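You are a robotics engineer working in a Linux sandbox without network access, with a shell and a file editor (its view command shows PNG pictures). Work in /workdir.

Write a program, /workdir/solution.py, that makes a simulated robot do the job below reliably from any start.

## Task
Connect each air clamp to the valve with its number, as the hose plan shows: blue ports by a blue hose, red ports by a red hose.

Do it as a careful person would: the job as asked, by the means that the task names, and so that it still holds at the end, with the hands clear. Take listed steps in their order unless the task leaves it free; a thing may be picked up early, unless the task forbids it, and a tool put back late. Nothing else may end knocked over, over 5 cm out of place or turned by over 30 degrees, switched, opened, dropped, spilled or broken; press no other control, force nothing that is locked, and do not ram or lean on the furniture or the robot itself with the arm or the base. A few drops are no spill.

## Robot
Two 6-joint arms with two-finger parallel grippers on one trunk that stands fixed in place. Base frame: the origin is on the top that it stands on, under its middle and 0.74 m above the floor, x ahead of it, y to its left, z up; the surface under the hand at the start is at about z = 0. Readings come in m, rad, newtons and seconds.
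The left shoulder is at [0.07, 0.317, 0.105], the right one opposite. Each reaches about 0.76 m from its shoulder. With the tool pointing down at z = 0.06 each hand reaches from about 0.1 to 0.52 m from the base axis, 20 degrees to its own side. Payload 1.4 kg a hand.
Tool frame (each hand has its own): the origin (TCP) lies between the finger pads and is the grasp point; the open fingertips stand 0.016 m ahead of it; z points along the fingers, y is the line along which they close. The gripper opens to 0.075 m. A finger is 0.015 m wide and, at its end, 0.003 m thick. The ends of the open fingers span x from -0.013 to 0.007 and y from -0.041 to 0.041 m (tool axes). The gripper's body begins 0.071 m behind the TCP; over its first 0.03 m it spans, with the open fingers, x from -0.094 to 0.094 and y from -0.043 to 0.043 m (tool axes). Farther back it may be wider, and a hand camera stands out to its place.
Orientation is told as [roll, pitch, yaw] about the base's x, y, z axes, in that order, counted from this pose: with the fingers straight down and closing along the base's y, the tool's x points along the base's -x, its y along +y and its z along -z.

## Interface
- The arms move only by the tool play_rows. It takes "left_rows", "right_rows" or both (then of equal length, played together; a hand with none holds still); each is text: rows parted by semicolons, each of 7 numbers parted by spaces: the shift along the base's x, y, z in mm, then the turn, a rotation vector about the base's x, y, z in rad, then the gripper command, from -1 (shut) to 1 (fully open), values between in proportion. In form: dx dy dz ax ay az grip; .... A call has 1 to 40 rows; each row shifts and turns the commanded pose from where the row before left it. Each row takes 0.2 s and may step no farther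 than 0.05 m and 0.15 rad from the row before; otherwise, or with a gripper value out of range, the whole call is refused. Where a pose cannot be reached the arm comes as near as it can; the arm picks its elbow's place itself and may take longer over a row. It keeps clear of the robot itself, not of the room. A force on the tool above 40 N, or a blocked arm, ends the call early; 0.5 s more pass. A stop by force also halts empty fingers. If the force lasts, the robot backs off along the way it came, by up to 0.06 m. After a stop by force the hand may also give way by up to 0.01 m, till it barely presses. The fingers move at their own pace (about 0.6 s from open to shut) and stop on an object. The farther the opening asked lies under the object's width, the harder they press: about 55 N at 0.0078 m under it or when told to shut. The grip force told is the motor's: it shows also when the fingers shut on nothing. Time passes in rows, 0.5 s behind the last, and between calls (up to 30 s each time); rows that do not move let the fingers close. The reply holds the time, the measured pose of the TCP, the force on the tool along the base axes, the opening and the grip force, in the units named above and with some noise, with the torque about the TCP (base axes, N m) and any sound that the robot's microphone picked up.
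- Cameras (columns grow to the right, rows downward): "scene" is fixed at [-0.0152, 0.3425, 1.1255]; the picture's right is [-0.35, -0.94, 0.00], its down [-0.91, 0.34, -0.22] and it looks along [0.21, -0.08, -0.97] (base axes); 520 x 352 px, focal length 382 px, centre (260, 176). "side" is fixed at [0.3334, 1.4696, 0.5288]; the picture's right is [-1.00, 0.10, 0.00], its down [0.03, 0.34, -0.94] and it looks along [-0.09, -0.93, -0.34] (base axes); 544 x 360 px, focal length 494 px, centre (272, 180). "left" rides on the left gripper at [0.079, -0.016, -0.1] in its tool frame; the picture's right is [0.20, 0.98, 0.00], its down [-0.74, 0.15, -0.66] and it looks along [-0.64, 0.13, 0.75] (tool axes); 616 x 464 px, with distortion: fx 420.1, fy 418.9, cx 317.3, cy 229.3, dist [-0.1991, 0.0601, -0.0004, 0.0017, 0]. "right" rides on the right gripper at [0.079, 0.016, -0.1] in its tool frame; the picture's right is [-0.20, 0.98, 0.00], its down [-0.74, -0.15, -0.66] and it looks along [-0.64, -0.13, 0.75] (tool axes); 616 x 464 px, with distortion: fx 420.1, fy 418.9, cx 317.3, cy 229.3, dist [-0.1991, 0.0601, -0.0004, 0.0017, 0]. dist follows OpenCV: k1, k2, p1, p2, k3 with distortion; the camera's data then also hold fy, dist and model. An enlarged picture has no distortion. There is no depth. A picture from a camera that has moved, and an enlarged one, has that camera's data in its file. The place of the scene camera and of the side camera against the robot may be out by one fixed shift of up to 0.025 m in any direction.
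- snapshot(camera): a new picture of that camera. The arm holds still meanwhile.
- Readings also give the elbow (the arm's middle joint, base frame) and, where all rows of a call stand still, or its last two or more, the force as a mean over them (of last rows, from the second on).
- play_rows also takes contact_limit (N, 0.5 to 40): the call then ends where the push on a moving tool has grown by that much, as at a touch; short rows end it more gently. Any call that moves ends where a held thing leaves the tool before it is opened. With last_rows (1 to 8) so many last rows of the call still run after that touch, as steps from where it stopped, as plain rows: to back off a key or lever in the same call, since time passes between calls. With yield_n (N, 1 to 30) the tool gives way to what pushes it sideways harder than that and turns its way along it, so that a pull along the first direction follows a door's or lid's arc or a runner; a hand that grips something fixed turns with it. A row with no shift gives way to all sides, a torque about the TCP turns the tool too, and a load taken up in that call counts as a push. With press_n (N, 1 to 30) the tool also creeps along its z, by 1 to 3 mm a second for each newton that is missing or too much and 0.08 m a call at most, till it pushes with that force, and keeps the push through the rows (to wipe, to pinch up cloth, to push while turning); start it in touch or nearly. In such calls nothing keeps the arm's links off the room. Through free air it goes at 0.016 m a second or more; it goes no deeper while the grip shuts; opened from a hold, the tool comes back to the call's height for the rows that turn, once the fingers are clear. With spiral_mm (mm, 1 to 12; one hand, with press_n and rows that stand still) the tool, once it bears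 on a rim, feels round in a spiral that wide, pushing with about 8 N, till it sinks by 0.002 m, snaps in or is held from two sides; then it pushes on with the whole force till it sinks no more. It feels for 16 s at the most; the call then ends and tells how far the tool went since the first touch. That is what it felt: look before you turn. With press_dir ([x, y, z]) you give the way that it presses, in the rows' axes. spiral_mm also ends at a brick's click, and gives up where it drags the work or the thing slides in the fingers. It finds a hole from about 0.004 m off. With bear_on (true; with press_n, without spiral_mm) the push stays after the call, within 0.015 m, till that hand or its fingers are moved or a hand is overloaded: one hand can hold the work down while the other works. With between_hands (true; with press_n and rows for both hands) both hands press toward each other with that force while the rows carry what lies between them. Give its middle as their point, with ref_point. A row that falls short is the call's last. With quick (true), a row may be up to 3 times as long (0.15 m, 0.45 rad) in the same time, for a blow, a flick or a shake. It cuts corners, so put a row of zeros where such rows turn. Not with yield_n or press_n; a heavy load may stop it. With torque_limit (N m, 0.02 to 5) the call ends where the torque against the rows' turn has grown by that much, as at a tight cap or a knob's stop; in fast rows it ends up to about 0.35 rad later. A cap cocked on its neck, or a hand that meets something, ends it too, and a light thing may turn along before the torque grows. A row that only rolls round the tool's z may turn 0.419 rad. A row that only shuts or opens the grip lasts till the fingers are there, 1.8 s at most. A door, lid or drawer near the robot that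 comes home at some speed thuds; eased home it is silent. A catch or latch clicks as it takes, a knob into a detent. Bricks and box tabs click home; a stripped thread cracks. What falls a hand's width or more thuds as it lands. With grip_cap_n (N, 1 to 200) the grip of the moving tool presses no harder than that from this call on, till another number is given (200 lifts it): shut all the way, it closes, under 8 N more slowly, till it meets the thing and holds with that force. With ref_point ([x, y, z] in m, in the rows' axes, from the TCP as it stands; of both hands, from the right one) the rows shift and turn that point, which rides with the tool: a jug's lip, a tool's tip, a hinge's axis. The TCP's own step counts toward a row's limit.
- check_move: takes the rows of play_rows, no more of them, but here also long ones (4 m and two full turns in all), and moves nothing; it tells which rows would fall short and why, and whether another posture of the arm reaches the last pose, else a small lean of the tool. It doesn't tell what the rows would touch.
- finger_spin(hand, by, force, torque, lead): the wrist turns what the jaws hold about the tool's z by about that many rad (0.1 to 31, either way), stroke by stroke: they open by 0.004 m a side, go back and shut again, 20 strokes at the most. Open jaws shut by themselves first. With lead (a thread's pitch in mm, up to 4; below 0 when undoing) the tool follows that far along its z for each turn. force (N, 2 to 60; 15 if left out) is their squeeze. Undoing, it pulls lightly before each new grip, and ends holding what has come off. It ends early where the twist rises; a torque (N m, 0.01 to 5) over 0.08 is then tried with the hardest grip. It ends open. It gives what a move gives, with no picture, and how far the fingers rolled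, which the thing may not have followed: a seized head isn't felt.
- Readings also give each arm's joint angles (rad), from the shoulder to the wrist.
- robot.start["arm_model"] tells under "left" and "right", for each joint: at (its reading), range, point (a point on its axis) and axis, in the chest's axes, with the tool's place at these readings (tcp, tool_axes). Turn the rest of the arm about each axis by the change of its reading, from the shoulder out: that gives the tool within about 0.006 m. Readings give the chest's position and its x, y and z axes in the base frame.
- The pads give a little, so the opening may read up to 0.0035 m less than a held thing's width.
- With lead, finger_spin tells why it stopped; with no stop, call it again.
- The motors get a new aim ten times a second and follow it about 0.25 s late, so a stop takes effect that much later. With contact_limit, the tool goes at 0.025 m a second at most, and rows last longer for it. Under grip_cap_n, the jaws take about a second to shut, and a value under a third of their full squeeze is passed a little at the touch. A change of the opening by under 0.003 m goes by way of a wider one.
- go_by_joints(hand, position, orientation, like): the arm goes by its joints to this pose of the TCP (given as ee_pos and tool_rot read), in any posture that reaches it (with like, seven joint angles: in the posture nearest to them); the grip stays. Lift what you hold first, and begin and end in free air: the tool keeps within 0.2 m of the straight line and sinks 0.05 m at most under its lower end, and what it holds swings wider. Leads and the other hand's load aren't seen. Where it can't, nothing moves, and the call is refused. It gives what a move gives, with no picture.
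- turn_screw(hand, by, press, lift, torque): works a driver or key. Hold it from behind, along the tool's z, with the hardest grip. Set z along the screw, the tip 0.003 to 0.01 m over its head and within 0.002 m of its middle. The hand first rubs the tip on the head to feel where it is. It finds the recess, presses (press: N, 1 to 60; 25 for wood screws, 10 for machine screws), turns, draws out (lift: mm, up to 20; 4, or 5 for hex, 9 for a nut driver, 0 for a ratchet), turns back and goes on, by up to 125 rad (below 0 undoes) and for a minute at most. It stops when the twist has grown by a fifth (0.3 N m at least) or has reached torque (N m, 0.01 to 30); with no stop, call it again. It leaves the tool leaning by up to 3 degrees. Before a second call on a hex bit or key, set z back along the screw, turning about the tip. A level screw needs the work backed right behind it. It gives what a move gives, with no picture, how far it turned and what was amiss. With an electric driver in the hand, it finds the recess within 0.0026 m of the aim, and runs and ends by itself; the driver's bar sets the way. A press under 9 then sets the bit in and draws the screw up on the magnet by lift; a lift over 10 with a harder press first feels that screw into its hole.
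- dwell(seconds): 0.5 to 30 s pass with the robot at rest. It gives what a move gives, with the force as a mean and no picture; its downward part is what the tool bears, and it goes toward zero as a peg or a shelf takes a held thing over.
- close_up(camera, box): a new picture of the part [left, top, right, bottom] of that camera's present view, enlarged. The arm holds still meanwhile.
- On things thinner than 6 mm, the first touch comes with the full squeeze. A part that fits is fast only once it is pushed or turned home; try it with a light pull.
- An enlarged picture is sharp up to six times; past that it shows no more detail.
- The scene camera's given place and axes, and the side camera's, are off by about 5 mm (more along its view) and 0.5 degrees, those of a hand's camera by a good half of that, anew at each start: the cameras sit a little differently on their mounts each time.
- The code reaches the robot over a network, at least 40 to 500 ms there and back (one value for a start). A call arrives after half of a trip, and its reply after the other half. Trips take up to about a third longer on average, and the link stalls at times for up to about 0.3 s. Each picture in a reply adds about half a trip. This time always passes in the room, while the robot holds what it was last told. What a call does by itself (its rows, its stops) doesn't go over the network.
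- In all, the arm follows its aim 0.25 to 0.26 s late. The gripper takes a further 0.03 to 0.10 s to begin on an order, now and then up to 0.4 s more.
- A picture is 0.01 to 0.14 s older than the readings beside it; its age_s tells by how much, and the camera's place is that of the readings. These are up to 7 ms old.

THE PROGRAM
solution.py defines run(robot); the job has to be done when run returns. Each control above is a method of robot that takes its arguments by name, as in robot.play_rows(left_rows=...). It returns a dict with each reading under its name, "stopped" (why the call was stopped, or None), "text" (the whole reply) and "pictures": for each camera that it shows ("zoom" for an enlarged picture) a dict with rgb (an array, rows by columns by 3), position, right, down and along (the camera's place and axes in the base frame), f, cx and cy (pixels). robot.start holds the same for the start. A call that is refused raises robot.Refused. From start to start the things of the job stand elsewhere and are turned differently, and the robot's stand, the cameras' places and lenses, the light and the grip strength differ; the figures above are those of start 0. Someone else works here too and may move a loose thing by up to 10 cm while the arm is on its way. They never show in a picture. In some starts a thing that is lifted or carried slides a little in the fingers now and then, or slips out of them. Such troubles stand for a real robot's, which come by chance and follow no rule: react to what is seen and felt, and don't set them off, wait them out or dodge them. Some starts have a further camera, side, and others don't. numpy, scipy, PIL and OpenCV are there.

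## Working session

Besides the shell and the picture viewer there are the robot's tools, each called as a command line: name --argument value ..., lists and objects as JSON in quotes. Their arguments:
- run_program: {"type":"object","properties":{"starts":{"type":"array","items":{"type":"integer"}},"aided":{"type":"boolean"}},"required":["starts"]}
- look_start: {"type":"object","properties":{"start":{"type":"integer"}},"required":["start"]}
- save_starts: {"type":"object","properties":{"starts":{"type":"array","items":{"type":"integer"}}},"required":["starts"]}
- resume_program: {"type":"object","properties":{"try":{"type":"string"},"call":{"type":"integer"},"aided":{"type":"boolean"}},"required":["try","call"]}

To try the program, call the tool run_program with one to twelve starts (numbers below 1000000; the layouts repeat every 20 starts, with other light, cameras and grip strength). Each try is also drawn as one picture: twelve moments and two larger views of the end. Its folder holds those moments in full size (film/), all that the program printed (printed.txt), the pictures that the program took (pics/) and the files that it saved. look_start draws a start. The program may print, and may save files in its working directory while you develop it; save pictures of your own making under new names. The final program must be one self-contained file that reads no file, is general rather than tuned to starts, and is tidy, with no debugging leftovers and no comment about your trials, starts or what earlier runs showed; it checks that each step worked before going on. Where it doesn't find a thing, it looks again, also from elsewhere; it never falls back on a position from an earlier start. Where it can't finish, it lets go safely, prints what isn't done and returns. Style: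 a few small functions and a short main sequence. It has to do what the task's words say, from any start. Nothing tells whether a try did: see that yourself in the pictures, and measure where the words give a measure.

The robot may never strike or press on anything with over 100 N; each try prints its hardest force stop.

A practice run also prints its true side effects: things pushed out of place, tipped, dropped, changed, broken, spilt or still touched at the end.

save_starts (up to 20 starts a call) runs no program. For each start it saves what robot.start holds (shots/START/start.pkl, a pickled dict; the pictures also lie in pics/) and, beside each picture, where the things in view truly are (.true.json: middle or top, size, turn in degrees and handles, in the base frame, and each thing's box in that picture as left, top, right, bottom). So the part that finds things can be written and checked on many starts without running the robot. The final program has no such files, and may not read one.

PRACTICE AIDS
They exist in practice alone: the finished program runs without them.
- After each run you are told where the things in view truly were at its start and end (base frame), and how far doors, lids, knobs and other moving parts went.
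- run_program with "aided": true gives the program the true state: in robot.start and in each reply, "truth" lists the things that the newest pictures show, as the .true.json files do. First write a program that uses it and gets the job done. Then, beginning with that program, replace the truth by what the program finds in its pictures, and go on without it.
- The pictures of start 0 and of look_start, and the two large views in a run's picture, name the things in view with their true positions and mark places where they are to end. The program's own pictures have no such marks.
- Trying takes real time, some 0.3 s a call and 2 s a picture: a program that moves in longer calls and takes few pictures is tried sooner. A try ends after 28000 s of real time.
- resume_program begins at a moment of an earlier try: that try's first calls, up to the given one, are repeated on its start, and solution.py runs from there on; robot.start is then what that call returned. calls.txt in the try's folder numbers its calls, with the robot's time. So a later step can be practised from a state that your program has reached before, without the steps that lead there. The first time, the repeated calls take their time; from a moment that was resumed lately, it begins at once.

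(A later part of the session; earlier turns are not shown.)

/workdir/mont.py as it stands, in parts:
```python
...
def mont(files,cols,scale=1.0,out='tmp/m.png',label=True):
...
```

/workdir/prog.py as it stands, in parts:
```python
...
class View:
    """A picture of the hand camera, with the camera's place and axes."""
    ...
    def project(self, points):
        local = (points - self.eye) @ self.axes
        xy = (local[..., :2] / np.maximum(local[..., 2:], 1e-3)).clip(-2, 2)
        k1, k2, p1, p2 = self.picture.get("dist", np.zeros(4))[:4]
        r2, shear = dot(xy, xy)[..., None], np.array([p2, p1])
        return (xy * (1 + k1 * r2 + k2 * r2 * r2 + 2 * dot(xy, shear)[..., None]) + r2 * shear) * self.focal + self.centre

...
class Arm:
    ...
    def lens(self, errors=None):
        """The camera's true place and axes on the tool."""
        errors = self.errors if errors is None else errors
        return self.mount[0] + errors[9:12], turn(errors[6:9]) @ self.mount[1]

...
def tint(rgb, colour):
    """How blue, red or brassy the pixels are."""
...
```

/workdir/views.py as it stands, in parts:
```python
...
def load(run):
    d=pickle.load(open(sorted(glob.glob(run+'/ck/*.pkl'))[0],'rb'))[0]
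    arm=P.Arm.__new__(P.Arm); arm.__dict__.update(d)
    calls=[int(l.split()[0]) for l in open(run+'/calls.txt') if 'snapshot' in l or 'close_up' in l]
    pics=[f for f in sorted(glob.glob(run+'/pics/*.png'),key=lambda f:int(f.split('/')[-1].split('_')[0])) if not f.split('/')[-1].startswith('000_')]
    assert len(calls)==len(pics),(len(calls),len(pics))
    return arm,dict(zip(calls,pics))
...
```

View /workdir/tmp/m.jpg

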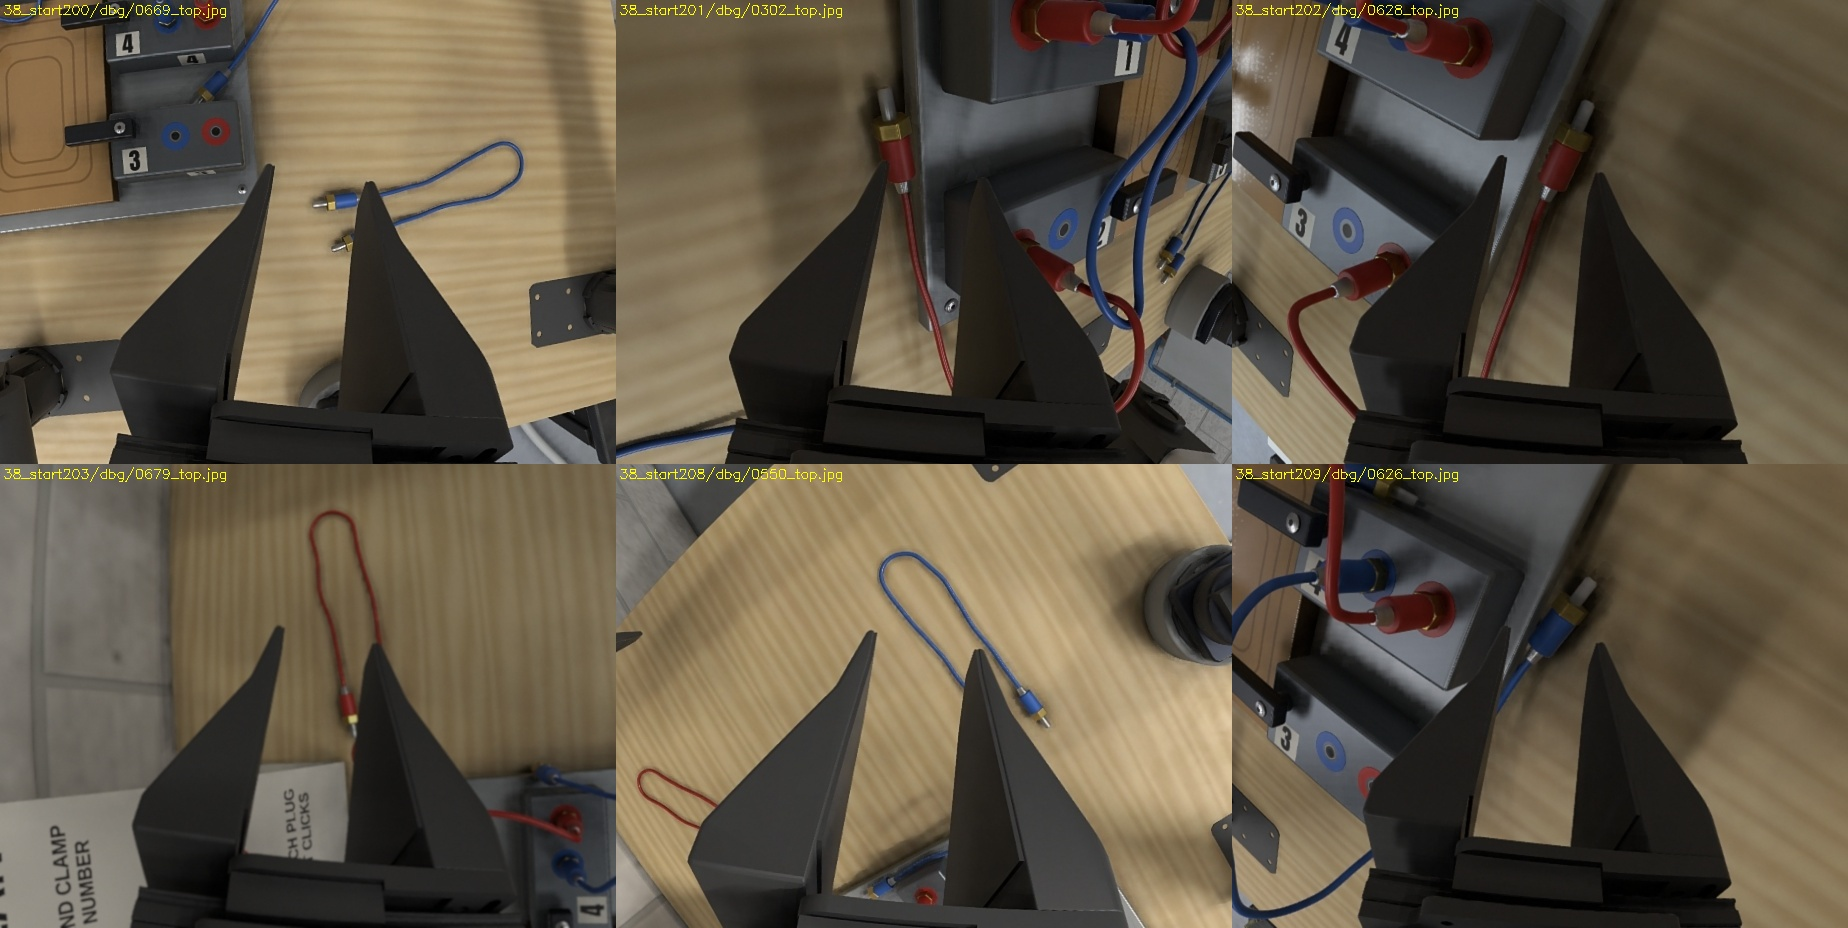

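View /workdir/start0/pics/000_scene.png

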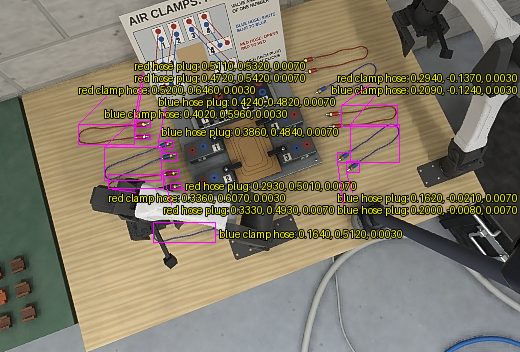

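```bash
cd /workdir && awk '$1>=212 && $1<=245' runs/038_start201/log.txt | cut -c1-230; echo; awk '$1>=519 && $1<=562' runs/038_start202/log.txt | cut -c1-230
```

```text
 212  330.7 standing ('clamp', 2, 'red') [-0.09 -1.8  -0.52] 0.39
 212  330.7 ===== ('valve', 2, 'red')
 213  332.4    . 1 p [-88.7 114.3 109.7] h251 b-55 F [9.2, -1.0, 0.3] M [0.03, -0.18, -0.19] w73.7 g0   
 214  337.6    . 24 p [-204.9  225.4  181.8] h353 b32 F [0.4, -0.6, -0.9] M [0.03, -0.01, -0.02] w74.8 g0   left hand out of reach, approached as far as the arm can: row 22 (row 22: joint 4 at its end (1 is at the shoulder); short
 214  337.6 FAILED ('valve', 2, 'red') the arm was stopped on its way
 217  339.2    . 1 p [-204.9  225.4  182. ] h353 b32 F [-0.1, 0.3, 0.2] M [0.0, -0.01, 0.0] w30.2 g0 {'grip_cap_n': 200}  
 218  340.4    . 3 p [-204.7  226.8  221.9] h355 b37 F [0.4, 0.5, 1.4] M [-0.03, 0.03, 0.05] w30.2 g0   
 218  340.4 ===== ('valve', 2, 'red')
 219  341.5    . 1 p [-204.3  226.3  221.9] h355 b37 F [0.2, 0.7, 1.2] M [-0.01, -0.03, 0.01] w74.9 g0   
 220  343.2    . 5 p [-145.9  216.2  231.4] h345 b29 F [0.2, -0.8, -1.2] M [0.01, -0.01, -0.03] w74.9 g0   
 221  343.2 survey b(-168,268,8)-100 b(-207,277,8)-100 r(-46,203,8)10
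 222  347.0    . 9 p [-41.7 239.8  71.5] h345 b15 F [-0.6, -0.2, 1.8] M [-0.04, -0.01, 0.0] w36.2 g0   
 223  347.0 lying [-45.8 199.8   7.1] [ 0.99  0.1  -0.02] 0.87 1 
 224  349.0    . 1 p [-41.9 239.7  69.7] h345 b15 F [-0.5, -1.1, -0.8] M [-0.01, -0.01, 0.02] w27.0 g0   
 225  351.3    . 5 p [-51.5 219.3  34.6] h346 b15 F [1.1, 1.7, -0.8] M [-0.04, 0.02, 0.0] w27.0 g0 {'contact_limit': 15}  
 226  352.1    . 1 p [-46.9 217.8  34.9] h346 b15 F [0.8, 2.5, -0.3] M [0.01, 0.03, -0.05] w27.0 g0 {'contact_limit': 15}  
 227  353.0    . 1 p [-47.7 217.   35.5] h346 b15 F [1.5, 1.7, -0.4] M [-0.04, -0.03, -0.01] w27.0 g0 {'contact_limit': 15}  
 228  354.6    . 1 p [-49.8 211.4  23.2] h346 b16 F [-0.5, -0.6, 0.3] M [-0.04, -0.01, 0.05] w27.0 g0 {'contact_limit': 6} stopped in row 1 (left hand): the force on the tool changed by as much as was asked; the c 
 228  354.6 touch [0.61 2.12 2.56] 23.23 skew 18 lean 15 tilt 30
 229  356.1    . 4 p [-45.6 219.9  22.4] h346 b15 F [-1.2, -2.5, 2.6] M [0.04, 0.01, -0.02] w26.6 g0   
 230  357.2    . 1 p [-45.6 218.   23.4] h345 b16 F [-0.5, 0.4, 0.5] M [0.0, 0.0, 0.0] w26.9 g0 {'contact_limit': 6} stopped in row 1 (left hand): the force on the tool changed by as much as was asked; the c 
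 230  357.2 raked [ 1.31 -4.85  2.76]
 231  358.2    . 1 p [-45.4 218.3  24.2] h346 b16 F [0.5, 0.8, 0.1] M [-0.03, -0.03, 0.02] w0.2 g46 {'grip_cap_n': 200}  
 231  358.2 FAILED ('valve', 2, 'red') the fingers did not close on the plug
 234  359.7    . 1 p [-45.5 218.6  23.9] h346 b16 F [-0.8, 1.4, 3.3] M [0.08, 0.02, -0.02] w29.9 g0 {'grip_cap_n': 200}  
 235  360.7    . 2 p [-44.7 219.9  60.7] h346 b16 F [0.1, 0.5, -1.1] M [-0.01, -0.04, 0.02] w29.9 g0   
 235  360.7 ===== ('valve', 2, 'red')
 236  361.9    . 1 p [-44.8 220.3  61.3] h346 b16 F [-0.5, -1.0, -0.6] M [0.02, -0.04, -0.03] w74.7 g0   
 237  364.6    . 10 p [-131.6  196.3  210.9] h346 b19 F [0.1, -0.7, 0.7] M [-0.05, -0.02, -0.01] w74.7 g0   
 238  364.6 survey b(-167,269,8)-100 b(-206,277,8)-100 r(-44,202,8)10
 239  368.4    . 8 p [-43.5 228.5  81.6] h339 b17 F [-1.5, -1.3, 0.3] M [-0.01, 0.01, -0.01] w36.0 g0   
 240  368.4 lying [-45.6 199.5   6.6] [ 1.    0.09 -0.01] 0.88 1 
 241  370.4    . 1 p [-43.3 228.3  80.7] h339 b17 F [-0.3, -0.8, 0.0] M [-0.03, -0.03, -0.01] w26.7 g0   
 242  372.9    . 5 p [-45.7 217.4  28.8] h345 b15 F [0.0, -0.2, 0.6] M [-0.01, 0.06, 0.03] w26.7 g0 {'contact_limit': 15}  
 243  373.8    . 1 p [-46.9 218.   32.1] h345 b15 F [0.4, -0.1, -0.7] M [0.03, 0.0, -0.03] w26.7 g0 {'contact_limit': 15}  
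 244  374.7    . 1 p [-47.4 218.   35. ] h345 b15 F [1.2, 0.4, -0.6] M [0.04, 0.03, -0.02] w26.7 g0 {'contact_limit': 15}  
 245  376.4    . 1 p [-49.9 209.8  23. ] h345 b15 F [-1.1, -0.7, 0.0] M [-0.04, -0.02, 0.01] w26.7 g0 {'contact_limit': 6} stopped in row 1 (left hand): the force on the tool changed by as much as was asked; the c 
 245  376.4 touch [0.15 0.8  2.83] 22.95 skew 18 lean 15 tilt 30

 519  808.7 standing ('clamp', 3, 'red') [-2.63  1.1   0.12] 0.49
 519  808.7 ===== ('valve', 3, 'red')
 520  810.6    . 1 p [-119.2 -147.   103.3] h141 b-60 F [0.7, 0.4, 0.4] M [0.02, 0.02, 0.0] w74.9 g0   
 521  815.5    . 20 p [-154.9 -192.8  210.4] h225 b28 F [-1.2, 0.8, -0.7] M [-0.02, 0.0, 0.0] w74.9 g0   
 522  815.5 survey b(-196,-191,8)60 b(-229,-169,8)60 r(-35,-209,8)0
 523  825.0    . 34 p [ -40.6 -229.1   64.3] h11 b27 F [-0.6, 0.2, 0.7] M [0.0, -0.02, -0.01] w35.9 g0   
 524  825.0 lying [ -23.9 -203.2    7.3] [ 0.99 -0.16 -0.  ] 0.83 1 
 525  827.4    . 1 p [ -41.4 -228.4   61.6] h11 b27 F [-0.9, -1.0, -0.2] M [0.0, 0.01, 0.01] w29.0 g0   
 526  829.5    . 4 p [ -27.3 -217.2   35.8] h15 b21 F [-0.5, 2.2, 0.4] M [0.0, -0.03, 0.05] w29.0 g0 {'contact_limit': 15}  
 527  830.3    . 1 p [ -27.3 -215.8   35.8] h15 b21 F [0.7, -1.8, -1.2] M [-0.03, 0.01, 0.03] w29.0 g0 {'contact_limit': 15}  
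 528  832.0    . 1 p [ -29.1 -210.9   23.5] h16 b21 F [-0.9, 0.2, -0.1] M [0.02, -0.05, 0.03] w29.0 g0 {'contact_limit': 6} stopped in row 1 (left hand): the force on the tool changed by as much as was asked; the c 
 528  832.0 touch [-0.09 -0.94  3.09] 23.51 skew 23 lean 21 tilt -20
 529  833.4    . 4 p [ -25.  -222.6   22.8] h16 b21 F [-0.8, 2.4, 0.2] M [-0.02, 0.02, 0.0] w29.0 g0   
 530  834.6    . 1 p [ -24.  -220.7   23.2] h16 b22 F [-1.1, 0.2, -0.6] M [0.01, -0.04, -0.01] w29.0 g0 {'contact_limit': 6} stopped in row 1 (left hand): the force on the tool changed by as much as was asked; the c 
 530  834.6 raked [1.32 2.76 2.74]
 531  835.8    . 1 p [ -25.5 -222.6   24. ] h16 b21 F [-0.5, 1.2, 0.6] M [0.01, 0.0, 0.02] w0.1 g41 {'grip_cap_n': 200}  
 531  835.8 FAILED ('valve', 3, 'red') the fingers did not close on the plug
 534  837.4    . 1 p [ -24.3 -225.1   23.1] h16 b21 F [-0.9, 0.4, 0.6] M [0.02, 0.02, 0.0] w29.9 g0 {'grip_cap_n': 200}  
 535  838.5    . 2 p [ -25.5 -224.3   61.5] h16 b21 F [-0.5, 0.1, -0.9] M [-0.02, -0.03, -0.01] w29.9 g0   
 535  838.5 ===== ('valve', 3, 'red')
 536  839.5    . 1 p [ -25.6 -224.5   62.5] h16 b21 F [-1.0, 1.9, 0.3] M [-0.05, 0.02, 0.0] w74.5 g0   
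 537  842.3    . 10 p [-165.2 -213.4  225.6] h346 b39 F [-0.3, -1.9, 0.1] M [-0.03, 0.02, -0.01] w74.5 g0   
 538  842.3 survey b(-196,-191,8)60 b(-229,-169,8)60 r(-20,-202,8)0
 539  846.9    . 9 p [ -20.3 -226.1   76. ] h15 b22 F [-0.9, 2.3, -0.1] M [-0.02, -0.05, -0.01] w35.7 g0   
 540  846.9 lying [ -20.7 -199.2    7.2] [ 1.   -0.01  0.  ] 0.87 1 
 541  849.1    . 1 p [ -19.9 -226.9   75.3] h15 b22 F [-0.5, 2.1, -0.7] M [0.03, 0.01, -0.02] w23.7 g0   
 542  851.5    . 5 p [ -27.8 -217.8   36.1] h10 b15 F [0.9, 1.2, 1.5] M [0.02, -0.02, 0.04] w23.7 g0 {'contact_limit': 15}  
 543  852.4    . 1 p [ -26.3 -217.2   34.4] h9 b15 F [-1.3, 1.8, -0.6] M [-0.03, -0.02, 0.04] w23.7 g0 {'contact_limit': 15}  
 544  853.2    . 1 p [ -26.5 -217.    35.1] h9 b15 F [-0.5, 1.7, 0.1] M [-0.06, -0.05, 0.0] w23.7 g0 {'contact_limit': 15}  
 545  854.8    . 1 p [ -25.8 -211.1   24. ] h9 b15 F [-1.1, 1.0, 0.1] M [0.01, -0.04, -0.03] w23.7 g0 {'contact_limit': 6} stopped in row 1 (left hand): the force on the tool changed by as much as was asked; the c 
 545  854.8 touch [ 1.56 -2.79  3.29] 24.05 skew 9 lean 15 tilt -30
 546  856.2    . 4 p [ -23.8 -220.3   22.6] h9 b15 F [-0.6, 2.7, 1.2] M [0.0, 0.03, -0.05] w23.6 g0   
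 547  857.5    . 1 p [ -23.8 -220.    23.2] h10 b16 F [-1.5, 0.8, -1.0] M [0.01, -0.03, 0.02] w23.7 g0 {'contact_limit': 6} stopped in row 1 (left hand): the force on the tool changed by as much as was asked; the c 
 547  857.5 raked [1.26 2.15 2.46]
 548  858.5    . 1 p [ -24.3 -221.2   23.4] h10 b15 F [0.2, -0.6, 1.0] M [0.01, -0.01, -0.02] w0.0 g41 {'grip_cap_n': 200}  
 548  858.5 FAILED ('valve', 3, 'red') the fingers did not close on the plug
 551  859.9    . 1 p [ -24.3 -219.4   24.5] h10 b15 F [0.2, -1.8, 3.5] M [-0.01, 0.05, 0.01] w29.7 g0 {'grip_cap_n': 200}  
 552  861.0    . 2 p [ -24.7 -223.    60.2] h10 b16 F [0.5, -1.2, -1.0] M [-0.04, 0.01, 0.0] w30.1 g0   
 552  861.0 ===== ('valve', 3, 'red')
 553  862.0    . 1 p [ -24.3 -222.8   62.4] h10 b16 F [-0.5, 1.1, -0.9] M [-0.03, 0.0, 0.0] w74.5 g0   
 554  864.6    . 9 p [-133.5 -211.6  220.4] h0 b30 F [0.1, -1.6, 0.3] M [0.01, -0.03, -0.01] w74.5 g0   
 555  864.6 survey b(-196,-191,8)60 b(-230,-169,8)60 r(-20,-200,8)0
 556  869.2    . 9 p [ -23.5 -235.5   72.6] h11 b21 F [0.3, -0.2, 0.9] M [0.0, -0.04, 0.02] w35.6 g0   
 557  869.2 lying [ -21.1 -199.3    7.5] [ 1.    0.   -0.01] 0.72 1 
 558  871.7    . 1 p [ -22.9 -236.2   71.3] h11 b21 F [-1.1, 2.3, -0.1] M [-0.03, -0.02, 0.01] w23.4 g0   
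 559  874.0    . 5 p [ -26.7 -217.2   38. ] h10 b15 F [-0.1, -1.2, 0.6] M [0.0, -0.01, -0.01] w23.4 g0 {'contact_limit': 15}  
 560  874.9    . 1 p [ -26.5 -216.3   33.9] h10 b15 F [-0.4, 1.1, 0.4] M [0.02, 0.0, 0.03] w23.4 g0 {'contact_limit': 15}  
 561  875.7    . 1 p [ -25.6 -217.2   34.6] h10 b15 F [-0.6, 1.8, -0.3] M [-0.02, -0.01, 0.03] w23.4 g0 {'contact_limit': 15}  
 562  876.5    . 1 p [ -25.7 -218.2   36.3] h10 b15 F [-0.8, 2.9, 0.6] M [-0.03, 0.01, -0.05] w23.4 g0 {'contact_limit': 15}  
```

```bash
cd /workdir && awk '$1>=405 && $1<=447' runs/038_start209/log.txt | cut -c1-330; grep -n -i "148\|force" runs/038_start209/calls.txt | head -5 | cut -c1-300
```

```text
 405  616.1    . 1 p [ -63.8 -321.3   58.3] h210 b33 F [-0.9, -0.4, -1.2] M [0.01, -0.01, 0.0] w74.9 g0   
 406  619.4    . 12 p [  71.2 -259.3  212.8] h255 b19 F [2.8, -1.3, 1.0] M [0.02, 0.01, 0.0] w74.9 g0   
 407  619.4 survey b(42,-294,8)110 r(162,-274,8)100 r(200,-265,8)100 r(-79,-332,8)-160
 408  624.4    . 13 p [ -72.8 -327.    54.5] h206 b32 F [-2.0, 1.2, 0.5] M [0.02, -0.02, -0.01] w35.7 g0   
 409  624.4 lying [ -82.2 -330.6   10.2] [-0.91 -0.42 -0.  ] 0.80 1 
 410  626.5    . 1 p [ -72.7 -327.4   53.3] h205 b32 F [-1.9, 2.5, -0.8] M [0.0, 0.02, 0.02] w21.1 g0   
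 411  627.7    . 2 p [ -71.6 -326.4   37.9] h205 b33 F [-2.9, 3.1, -1.1] M [-0.03, -0.03, 0.05] w21.1 g0 {'contact_limit': 15}  
 412  628.5    . 1 p [ -72.4 -326.    36.5] h205 b33 F [2.2, -0.7, 0.5] M [0.01, 0.03, 0.0] w21.1 g0 {'contact_limit': 15}  
 413  629.4    . 1 p [ -72.9 -326.2   36.5] h205 b33 F [1.8, -1.6, 1.0] M [-0.02, 0.0, 0.06] w21.1 g0 {'contact_limit': 15}  
 414  631.2    . 1 p [ -73.5 -328.    20.4] h204 b33 F [-1.3, 2.3, -0.1] M [-0.04, 0.06, -0.03] w21.1 g0 {'contact_limit': 6} stopped in row 1 (left hand): the force on the tool changed by as much as was asked; the c 
 414  631.2 touch [-0.34 -1.53  0.1 ] 20.35 skew 0 lean 33 tilt 0
 415  632.2    . 1 p [ -72.6 -328.2   20.4] h204 b32 F [-0.9, 1.0, 0.6] M [0.0, 0.01, 0.02] w14.1 g56 {'grip_cap_n': 200}  
 416  633.4    . 3 p [ -72.1 -328.1   57.7] h204 b32 F [0.9, -0.9, -1.1] M [-0.01, -0.02, 0.03] w14.1 g56   
 417  633.4 held [ 2.6  0.4 13.3] phi 61 was 58 support 0.87 
 418  639.0    . 21 p [115.1 -69.7 124.8] h134 b-55 F [-0.5, 0.3, 0.5] M [-0.01, 0.0, -0.02] w14.1 g56   
 419  640.6    . 5 p [140.1 -90.9  95.6] h135 b-55 F [0.4, 0.7, -0.9] M [-0.01, 0.03, -0.06] w14.1 g56   
 420  641.4    . 1 p [140.1 -91.9  95.8] h135 b-55 F [0.3, -0.3, -0.5] M [0.01, 0.0, -0.06] w14.1 g56   
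 421  642.2    . 1 p [140.  -92.   98.2] h135 b-55 F [2.2, 0.7, -0.9] M [-0.01, -0.03, 0.01] w14.1 g56   
 422  642.2 held [ 2.7  0.2 13.4] phi 62 was 61 support 0.89 
 422  642.2 ring ('valve', 4, 'red') h135 b-55 [-7.15  3.93  3.24] 0.33
 423  646.4    . 12 p [151.8 -61.3 175.3] h150 b-44 F [2.5, 4.0, -7.3] M [-0.37, -0.84, -0.67] w14.1 g56  stopped in row 8 (left hand): the force on the tool passed its limit at 50 N (the readings 
 423  646.4 FAILED ('valve', 4, 'red') the arm was stopped on its way
 426  650.2    . 20 p [131.7 -90.  146. ] h128 b-25 F [5.6, 5.9, -8.2] M [-0.96, -0.91, -0.85] w14.1 g56  stopped in row 6 (left hand): the force on the tool passed its limit at 45 N (the readings 
 427  652.2    . 1 p [128.5 -85.8 140. ] h127 b-23 F [2.6, 1.5, -1.5] M [-0.28, -0.29, -0.25] w30.1 g0 {'grip_cap_n': 200}  left hand out of reach, approached as far as the arm can: row 1 (row 1: the arm can't take that pose from this posture; short by 0.0 m and 0
 428  653.2    . 2 p [133.5 -92.5 192.3] h127 b-24 F [-2.6, 1.4, -1.0] M [-0.05, -0.02, -0.01] w30.1 g0   heard: pop
 428  653.2 ===== ('valve', 4, 'red')
 429  654.5    . 1 p [132.3 -92.6 190.7] h127 b-24 F [-0.6, 0.3, -1.6] M [0.0, 0.01, 0.03] w74.9 g0   
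 430  658.1    . 14 p [  57.3 -216.3  206.3] h30 b28 F [0.9, -0.9, 1.1] M [-0.06, -0.01, 0.03] w74.9 g0   
 431  658.1 survey b(43,-296,8)110 b(80,-276,8)110 b(47,-84,20)-90 r(121,-168,20)20 r(202,-266,8)100 r(163,-276,8)100
 432  662.3    . 7 p [ 117.6 -171.2   67.6] h35 b13 F [-0.7, 1.1, 1.0] M [0.04, -0.03, -0.02] w36.0 g0   
 433  662.3 lying [ 114.2 -168.    19.4] [0.97 0.25 0.01] 0.67 1 
 434  664.6    . 1 p [ 117.5 -170.1   64.6] h35 b13 F [1.4, -1.9, 0.6] M [-0.03, -0.05, 0.0] w27.1 g0   
 435  665.9    . 2 p [ 112.9 -176.    50.5] h34 b12 F [-1.5, 1.3, -0.1] M [0.0, -0.02, -0.03] w27.0 g0 {'contact_limit': 15}  
 436  666.7    . 1 p [ 113.5 -174.    47. ] h34 b12 F [0.3, -1.1, 0.7] M [0.02, 0.05, -0.04] w26.9 g0 {'contact_limit': 15}  
 437  668.4    . 1 p [ 110.9 -168.4   36.2] h34 b13 F [-2.2, 1.9, 0.2] M [0.06, 0.05, 0.0] w27.2 g0 {'contact_limit': 6} stopped in row 1 (left hand): the force on the tool changed by as much as was asked; the c 
 438  669.6    . 1 p [ 110.4 -164.9   36.1] h35 b14 F [-2.1, 2.0, 0.2] M [0.01, 0.04, 0.0] w27.2 g0 {'contact_limit': 9} stopped in row 1 (left hand): the force on the tool changed by as much as was asked; the c 
 439  670.9    . 1 p [ 110.  -164.    31.6] h35 b14 F [-3.2, 1.8, 9.7] M [-0.03, 0.13, -0.03] w27.2 g0 {'contact_limit': 12}  
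 439  670.9 touch [-1.78  8.1   0.77] 31.57 skew 20 lean 12 tilt -10
 440  672.1    . 1 p [ 110.7 -163.9   30.4] h35 b14 F [-0.8, -2.0, 11.0] M [0.02, 0.1, -0.03] w14.3 g52 {'grip_cap_n': 200}  
 441  673.3    . 3 p [ 114.2 -180.1   58.9] h34 b13 F [-2.5, 2.1, -1.1] M [0.01, -0.03, -0.02] w14.4 g52   
 442  673.3 held [-1.9 -0.3 11.4] phi 74 was 78 support 0.15 
 442  673.3 held [-4.6  0.5 10.8] phi 118 was 78 support 0.19 
 442  673.3 FAILED ('valve', 4, 'red') the plug is not seen between the fingers
 445  679.0    . 11 p [  68.5 -254.1  171.8] h28 b14 F [-0.8, 1.5, -3.0] M [-0.03, -0.02, -0.05] w12.6 g54  stopped in row 9 (left hand): the force on the tool passed its limit at 148 N (the reading 
 446  680.0    . 1 p [  68.7 -253.   171.8] h28 b14 F [-1.1, -0.7, -0.8] M [-0.04, 0.0, 0.01] w30.3 g0 {'grip_cap_n': 200}  
 447  681.1    . 2 p [  67.1 -251.   212.8] h28 b15 F [1.7, -1.5, 0.7] M [0.0, 0.01, 0.04] w30.3 g0   
 447  681.1 ===== ('valve', 4, 'red')
148:148 235.8 s play_rows
```

```bash
cd /workdir && grep -H "passed its limit\|blocked" runs/03[4-8]*/log.txt | sed 's/runs\///; s/log.txt//; s/stopped in row/row/; s/(left hand): the force on the tool passed its limit//' | cut -c1-220; cat views.py; ls runs/038_start200 runs/038_start200/pics | head -30; cat runs/038_start200/pics/010_*.json | head -c 900
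```

```text
034_start100/: 183  262.7    . 2 p [ 10.4 129.8  67.4] h200 b-52 F [-11.4, -4.2, 14.4] M [0.12, -0.24, 0.02] w14.2 g55  row 2  at 41 N (the readings 
034_start100/: 218  313.1    . 2 p [  8.5 192.5  51.2] h185 b3 F [0.8, 2.0, 10.5] M [-0.13, -0.11, 0.0] w23.2 g1  row 2  at 44 N (the readings 
034_start100/: 803 1180.9    . 3 p [  16.8 -132.1   80.5] h124 b-59 F [-3.3, 4.6, 19.8] M [2.05, 1.88, -0.3] w14.2 g55  row 3  at 46 N (the readings 
034_start103/: 187  247.5    . 18 p [  3.9 204.7  58.3] h183 b13 F [2.1, 1.6, 2.2] M [-0.02, 0.04, 0.03] w39.7 g0  row 18  at 40 N (the reading 
034_start103/: 201  271.0    . 10 p [  1.7 202.3  59. ] h185 b15 F [3.2, 1.2, 3.9] M [-0.09, -0.04, 0.02] w40.1 g0  row 10  at 40 N (the reading 
034_start108/: 513  849.9    . 3 p [   6.4 -122.3   68.5] h125 b-50 F [-8.3, 9.6, 15.9] M [-0.04, -0.11, -0.02] w14.1 g60  row 3  at 44 N (the readings 
035_start112/: 111  143.9    . 2 p [  7.5 155.8  67.6] h241 b-59 F [-9.4, -9.5, 16.0] M [-0.06, -0.02, 0.02] w13.7 g57  row 2  at 42 N (the readings 
035_start115/: 269  331.0    . 3 p [147.6  99.9  64. ] h221 b-56 F [-10.8, -5.5, 14.1] M [-0.07, 0.03, -0.04] w12.2 g60  row 3  at 42 N (the readings 
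035_start116/: 154  221.8    . 2 p [ 21.5 145.9  75.9] h254 b-51 F [0.1, -0.8, 1.7] M [0.05, -0.01, -0.01] w13.9 g55  row 2  at 44 N (the readings 
035_start116/: 272  367.5    . 2 p [  8.4 128.   66.3] h235 b-53 F [-8.5, -9.4, 15.7] M [-0.05, 0.03, 0.04] w12.1 g55  row 2  at 41 N (the readings 
035_start117/: 183  300.1    . 2 p [ 15.  147.3  78.6] h254 b-57 F [-3.8, -10.6, 15.1] M [0.06, 0.08, 0.08] w13.9 g60  row 2  at 42 N (the readings 
035_start118/: 118  192.3    . 25 p [ -3.6 241.3  25.1] h297 b41 F [-1.0, 1.2, 2.8] M [0.05, 0.05, -0.02] w12.4 g54  row 25  at 40 N (the reading 
035_start118/: 671  967.9    . 1 p [112.1  98.8  67.8] h216 b-55 F [-13.9, -7.5, 17.4] M [0.09, -0.09, -0.06] w12.2 g54  row 1  at 42 N (the readings 
035_start118/: 700  999.4    . 3 p [111.3  96.6  67.2] h216 b-58 F [-12.6, -5.1, 14.1] M [-0.04, -0.09, -0.03] w12.4 g54  row 3  at 41 N (the readings 
035_start118/: 748 1052.2    . 3 p [112.6  97.9  67.6] h215 b-54 F [-12.1, -5.5, 15.2] M [-0.13, 0.1, -0.01] w12.4 g54  row 2  at 43 N (the readings 
037_start109/: 125  188.8    . 2 p [145.  -95.8  64.4] h135 b-56 F [-10.9, 9.6, 16.6] M [-0.12, -0.07, 0.0] w14.0 g56  row 2  at 42 N (the readings 
038_start200/: 301  513.4    . 4 p [126.7  27.6  68.6] h190 b-60 F [-3.8, -0.3, 7.6] M [-0.04, -0.04, 0.03] w12.2 g55  row 4 (left hand): the arm was blocked; the commanded pose is now the measured  heard: snap
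038_start202/: 184  293.1    . 2 p [-93.6 157.   80. ] h249 b-44 F [-3.7, -6.4, 12.9] M [0.07, 0.0, 0.01] w12.1 g53  row 2  at 42 N (the readings 
038_start202/: 497  780.9    . 6 p [ -91.2 -165.    67.8] h141 b-63 F [-8.6, 6.7, 7.1] M [-0.37, -0.1, 0.03] w12.2 g53  row 6  at 46 N (the readings 
038_start205/: 557  869.1    . 7 p [ -95.  -159.6   73.4] h139 b-60 F [-6.3, 6.2, 7.3] M [-0.21, 0.0, 0.05] w13.7 g57  row 5  at 54 N (the readings heard: snap
038_start207/: 555  829.3    . 6 p [ -94.3 -157.9   68.4] h135 b-52 F [-7.3, 7.0, 8.4] M [-0.13, -0.15, -0.03] w14.3 g54  row 6  at 43 N (the readings 
038_start209/: 423  646.4    . 12 p [151.8 -61.3 175.3] h150 b-44 F [2.5, 4.0, -7.3] M [-0.37, -0.84, -0.67] w14.1 g56  row 8  at 50 N (the readings 
038_start209/: 426  650.2    . 20 p [131.7 -90.  146. ] h128 b-25 F [5.6, 5.9, -8.2] M [-0.96, -0.91, -0.85] w14.1 g56  row 6  at 45 N (the readings 
038_start209/: 445  679.0    . 11 p [  68.5 -254.1  171.8] h28 b14 F [-0.8, 1.5, -3.0] M [-0.03, -0.02, -0.05] w12.6 g54  row 9  at 148 N (the reading 
import sys,glob,pickle,json,cv2,numpy as np
import prog as P, dev
dev.S['offline']=True
def load(run):
    d=pickle.load(open(sorted(glob.glob(run+'/ck/*.pkl'))[0],'rb'))[0]
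    arm=P.Arm.__new__(P.Arm); arm.__dict__.update(d)
    calls=[int(l.split()[0]) for l in open(run+'/calls.txt') if 'snapshot' in l or 'close_up' in l]
    pics=[f for f in sorted(glob.glob(run+'/pics/*.png'),key=lambda f:int(f.split('/')[-1].split('_')[0])) if not f.split('/')[-1].startswith('000_')]
    assert len(calls)==len(pics),(len(calls),len(pics))
    return arm,dict(zip(calls,pics))
def view(arm,f):
    c=json.load(open(f[:-4]+'.json')); rgb=cv2.imread(f)[:,:,::-1]
    A=np.stack([c[k] for k in('right','down','along')],1); U,_,V=np.linalg.svd(A@arm.mount[1].T); R=U@V; p=np.array(c['position'])-R@arm.mount[0]
    q=arm.chain.joints(p,R); zoom='zoom' in f
    return arm.view(dict(c,rgb=cv2.GaussianBlur(rgb*arm.gain,(0,0),0.8 if zoom else 0.4)),q)
def filled_at(run,call):
    fs=[f for f in sorted(glob.glob(run+'/ck/*.pkl')) if int(f[-8:-4])<=call]
    return pickle.load(open(fs[-1],'rb'))[0]['filled']
runs/038_start200:
calls.txt
ck
dbg
film
film.png
log.txt
moves.txt
pics
printed.txt
solution.py

runs/038_start200/pics:
000_left.json
000_left.png
000_right.json
000_right.png
000_scene.json
000_scene.png
000_side.json
000_side.png
002_left.json
002_left.png
005_left.json
005_left.png
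007_left.json
007_left.png
010_left.json
010_left.png
012_left.json
{"position": [0.2707, 0.2272, 0.2066], "right": [-0.2174, 0.9728, -0.0799], "down": [0.4887, 0.1793, 0.8538], "along": [0.845, 0.1465, -0.5144], "f": 420.1, "cx": 317.3, "cy": 229.3, "fy": 418.9, "dist": [-0.1991, 0.0601, -0.0004, 0.0017, 0], "model": "radial", "age_s": 0.032}
```

```bash
cd /workdir && ls runs/038_start209/dbg/04[2-4]*.jpg; python3 mont.py tmp/m.jpg 3 1 runs/038_start209/dbg/042[2-5]_{ring,sideW,sceneW}.jpg runs/038_start209/dbg/043[1-3]_survey.jpg runs/038_start209/dbg/044[2-4]_{sideW,sceneW}.jpg 2>&1 | tail -1; cat mont.py
```

```text
runs/038_start209/dbg/0422_fit.jpg
runs/038_start209/dbg/0422_ring.jpg
runs/038_start209/dbg/0424_sideW.jpg
runs/038_start209/dbg/0425_sceneW.jpg
runs/038_start209/dbg/0431_survey.jpg
runs/038_start209/dbg/0433_fit.jpg
runs/038_start209/dbg/0442_fit.jpg
runs/038_start209/dbg/0443_sideW.jpg
runs/038_start209/dbg/0444_sceneW.jpg
import sys,cv2,numpy as np
def mont(files,cols,scale=1.0,out='tmp/m.png',label=True):
    ims=[]
    for f in files:
        im=cv2.imread(f) if isinstance(f,str) else f
        if im is None: continue
        im=cv2.resize(im,None,fx=scale,fy=scale,interpolation=cv2.INTER_CUBIC if scale>1 else cv2.INTER_AREA)
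        if label and isinstance(f,str): cv2.putText(im,f[-28:],(3,14),0,0.45,(0,255,255),1)
        ims.append(im)
    h=max(i.shape[0] for i in ims); w=max(i.shape[1] for i in ims)
    rows=(len(ims)+cols-1)//cols
    M=np.zeros((rows*h,cols*w,3),np.uint8)
    for k,i in enumerate(ims):
        M[k//cols*h:k//cols*h+i.shape[0],k%cols*w:k%cols*w+i.shape[1]]=i
    cv2.imwrite(out,M)
if __name__=='__main__':
    mont(sys.argv[4:],int(sys.argv[2]),float(sys.argv[3]),sys.argv[1])
```

View /workdir/tmp/m.jpg

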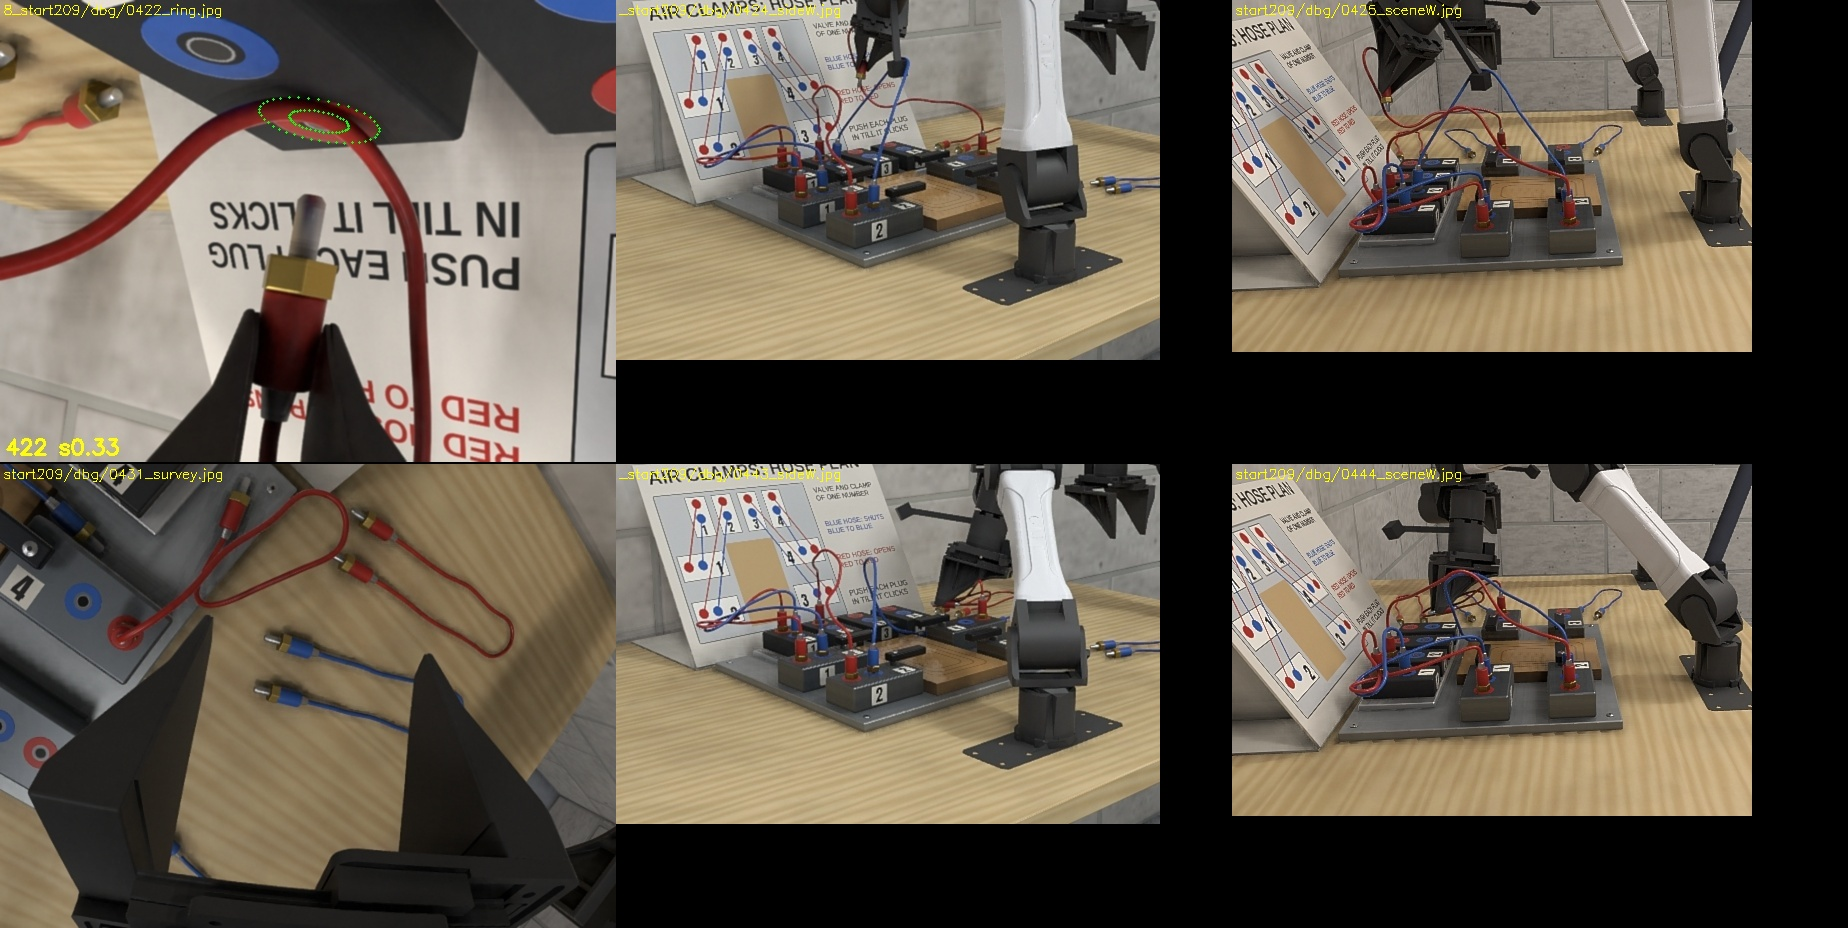

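```bash
cd /workdir && cat > t28.py <<'E'
import sys,glob,re
for run in sorted(glob.glob('runs/%s*'%sys.argv[1])):
    out=[]
    for l in open(run+'/log.txt'):
        w=l.split()
        if len(w)<3: continue
        if w[2]=='=====':
            k=''.join(re.findall(r"'(\w)\w+', (\d), '(\w)",l)[0]); out.append([k,''])
        elif not out: continue
        elif w[2]=='touch': out[-1][1]+=' p(s%s l%s t%s)'%(w[-5],w[-3],w[-1])
        elif w[2]=='held': out[-1][1]+=' %s'%l.split('phi')[1].split()[0]
        elif w[2]=='reseat': out[-1][1]+=' R%s'%w[0]
        elif w[2]=='FAILED': out[-1][1]+=' X'+w[-3]
        elif w[2]=='before': out[-1][1]+=' |'
    print(run[-3:],'; '.join(k+s for k,s in out if ' R' in s)[:900])
E
python3 t28.py 038
```

```text
200 c1b p(s0 l12 t0) 80 R97 58 59 |; v1b p(s3 l-12 t-20) 100 R143 62 Xbetween; c2r p(s0 l-22 t0) 113 R215 Xon; c4r p(s5 l2 t0) 89 R399 Xon; c4r p(s5 l12 t0) 78 R423 61 63 |; v4r p(s0 l12 t0) 79 R463 61 58 |; c4b p(s5 l-12 t0) 103 R508 Xon; c4b p(s5 l33 t0) 60 62 | 66 63 68 69 | 75 93 79 R591 53 Xbetween
201 c1r p(s0 l7 t0) 85 R29 58 57 |; c1b p(s10 l33 t0) 76 R115 63 71 | 61; c2r p(s0 l-12 t-10) 103 R192 55 56 |
202 c1b p(s0 l12 t0) 79 R92 60 61 |; c2r p(s2 l16 t-20) 73 76 R169 47 50 | 45 47 | 47 47 |; c4b p(s0 l-12 t0) 103 R381 66 69 | 44; c3r p(s0 l-33 t0) 116 R455 73 Xof
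203 v1b p(s4 l12 t-20) 80 R196 Xon; c2r p(s0 l2 t-20) 89 R257 64 65 | 63 61 | 61 63 | 62 63 |; c4r p(s0 l7 t0) 83 R412 61 61 |; c4b p(s0 l-7 t0) 99 R496 Xon
204 v1b p(s2 l-30 t-20) 120 R129 71 69 | Xof
205 c1r p(s0 l12 t0) 79 R31 57 57 |; v1b p(s7 l7 t-20) 83 R128 68 67 | 51 52 65 66 Xbetween; c2r p(s5 l-12 t-10) 106 R216 Xon; c4r p(s0 l12 t0) 75 R377 57 58 | 58 58 |; v4r p(s0 l12 t10) 80 R427 57 58 |; c3r p(s0 l-27 t10) 119 R536 64 64 | 62; c3b p(s0 l28 t0) 63 63 | 93 R636 Xon; c3b p(s5 l28 t0) 68 67 | 97 R693 71 71 | 64
206 c1b p(s0 l12 t0) 100 R99 Xof; c1b p(s0 l17 t0) 92 R125 82 R134 49 81 R149 Xon; c2r p(s5 l-12 t-10) 105 R301 Xon; v2r p(s20 l33 t0) 80 R515 76 R524 74 78 R539 68 66 | 52; v2b p(s29 l16 t20) 96 R733 Xon
207 c1b p(s0 l7 t0) 84 R95 59 59 | 58 58 |; c2r p(s0 l2 t-10) 89 R179 55 63 | 51 51 49 |; v2b p(s0 l7 t0) 84 R289 58 59 |; c4r p(s0 l7 t0) 84 R325 60 61 |; c4b p(s0 l-17 t0) 108 R398 Xon; c3r p(s0 l-32 t10) 117 R519 64 Xbetween; c3b p(s0 l28 t0) 62 62 | 99 R632 82 R641 79 R650 74 75 | 70 70 71 71 | 70 71 72 | 96 Xbetween; c3b p(s0 l33 t0) 76 77 | 71 73 102 R766 83 R775 84 R784 87 Xbetween; c3b p(s5 l27 t0) 87 R811 85 R822 83 R831 78 Xbetween; c3b p(s0 l28 t0) 76 R857 74 75 | 66
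208 c1b p(s0 l12 t0) 78 R99 63 64 |; v1b p(s6 l-15 t-30) 100 R139 58 64 | 56 78 R174 51 58 | 51; c2r p(s0 l-7 t-20) 98 R215 Xon; c4r p(s0 l7 t0) 85 R352 62 62 |; c4b p(s0 l-12 t0) 103 R437 52 57 |
209 c1b p(s0 l12 t0) 79 R87 57 57 |; v2b p(s9 l11 t-30) 79 R300 Xon; v2b p(s0 l2 t0) 89 R322 60 61 |; c4r p(s0 l2 t0) 90 R358 62 63 |; v4r p(s0 l-7 t0) 99 R394 59 Xbetween; c4b p(s5 l-7 t0) 99 R504 55 58 |
```

```bash
cd /workdir && cp -r src src_old5 && cat > tr.py <<'E'
import numpy as np, cv2, sys, time
from prog import *
import views as V
STEP=0.008
def hand_mask(arm):
    view, mask = View(arm.camera, *arm.lens()), np.zeros(arm.camera["rgb"].shape[:2], np.uint8)
    for part in FINGER, FINGER * [1, -1, 1], PALM:
        cv2.fillConvexPoly(mask, cv2.convexHull(view.project(part).astype(np.int32)), 1)
    return mask
FINGER=np.array([(0.008,0.036,0.018),(0.008,0.043,0.018),(-0.018,0.036,0.005),(-0.09,0.036,-0.05),(0.012,0.036,-0.055),(0.012,0.07,-0.055),(0.012,0.064,-0.03)])
PALM=np.array([(0.014,-0.06,-0.048),(0.014,0.06,-0.048),(-0.03,-0.06,-0.08),(-0.03,0.06,-0.08)])
if __name__=='__main__':
    ims=[]
    for s,c in ((200,628),(203,538),(208,459),(209,431)):
        run='runs/038_start%d'%s; arm,pics=V.load(run)
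        c=min(k for k in pics if k>=c and 'left' in pics[k]); v=V.view(arm,pics[c]); m=hand_mask(arm)
        im=v.rgb.clip(0,255).astype(np.uint8)[:,:,::-1].copy()
        cv2.drawContours(im,cv2.findContours(m,cv2.RETR_LIST,cv2.CHAIN_APPROX_NONE)[0],-1,(0,255,0),1); ims.append(im)
        ims.append(cv2.cvtColor((np.maximum(tint(v.rgb,'red')>0.2,0.5*(tint(v.rgb,'blue')>0.2))*255).astype(np.uint8),cv2.COLOR_GRAY2BGR))
    import mont; mont.mont(ims,4,0.75,'tmp/m.jpg')
E
python3 tr.py
```

```text
(no output)
```

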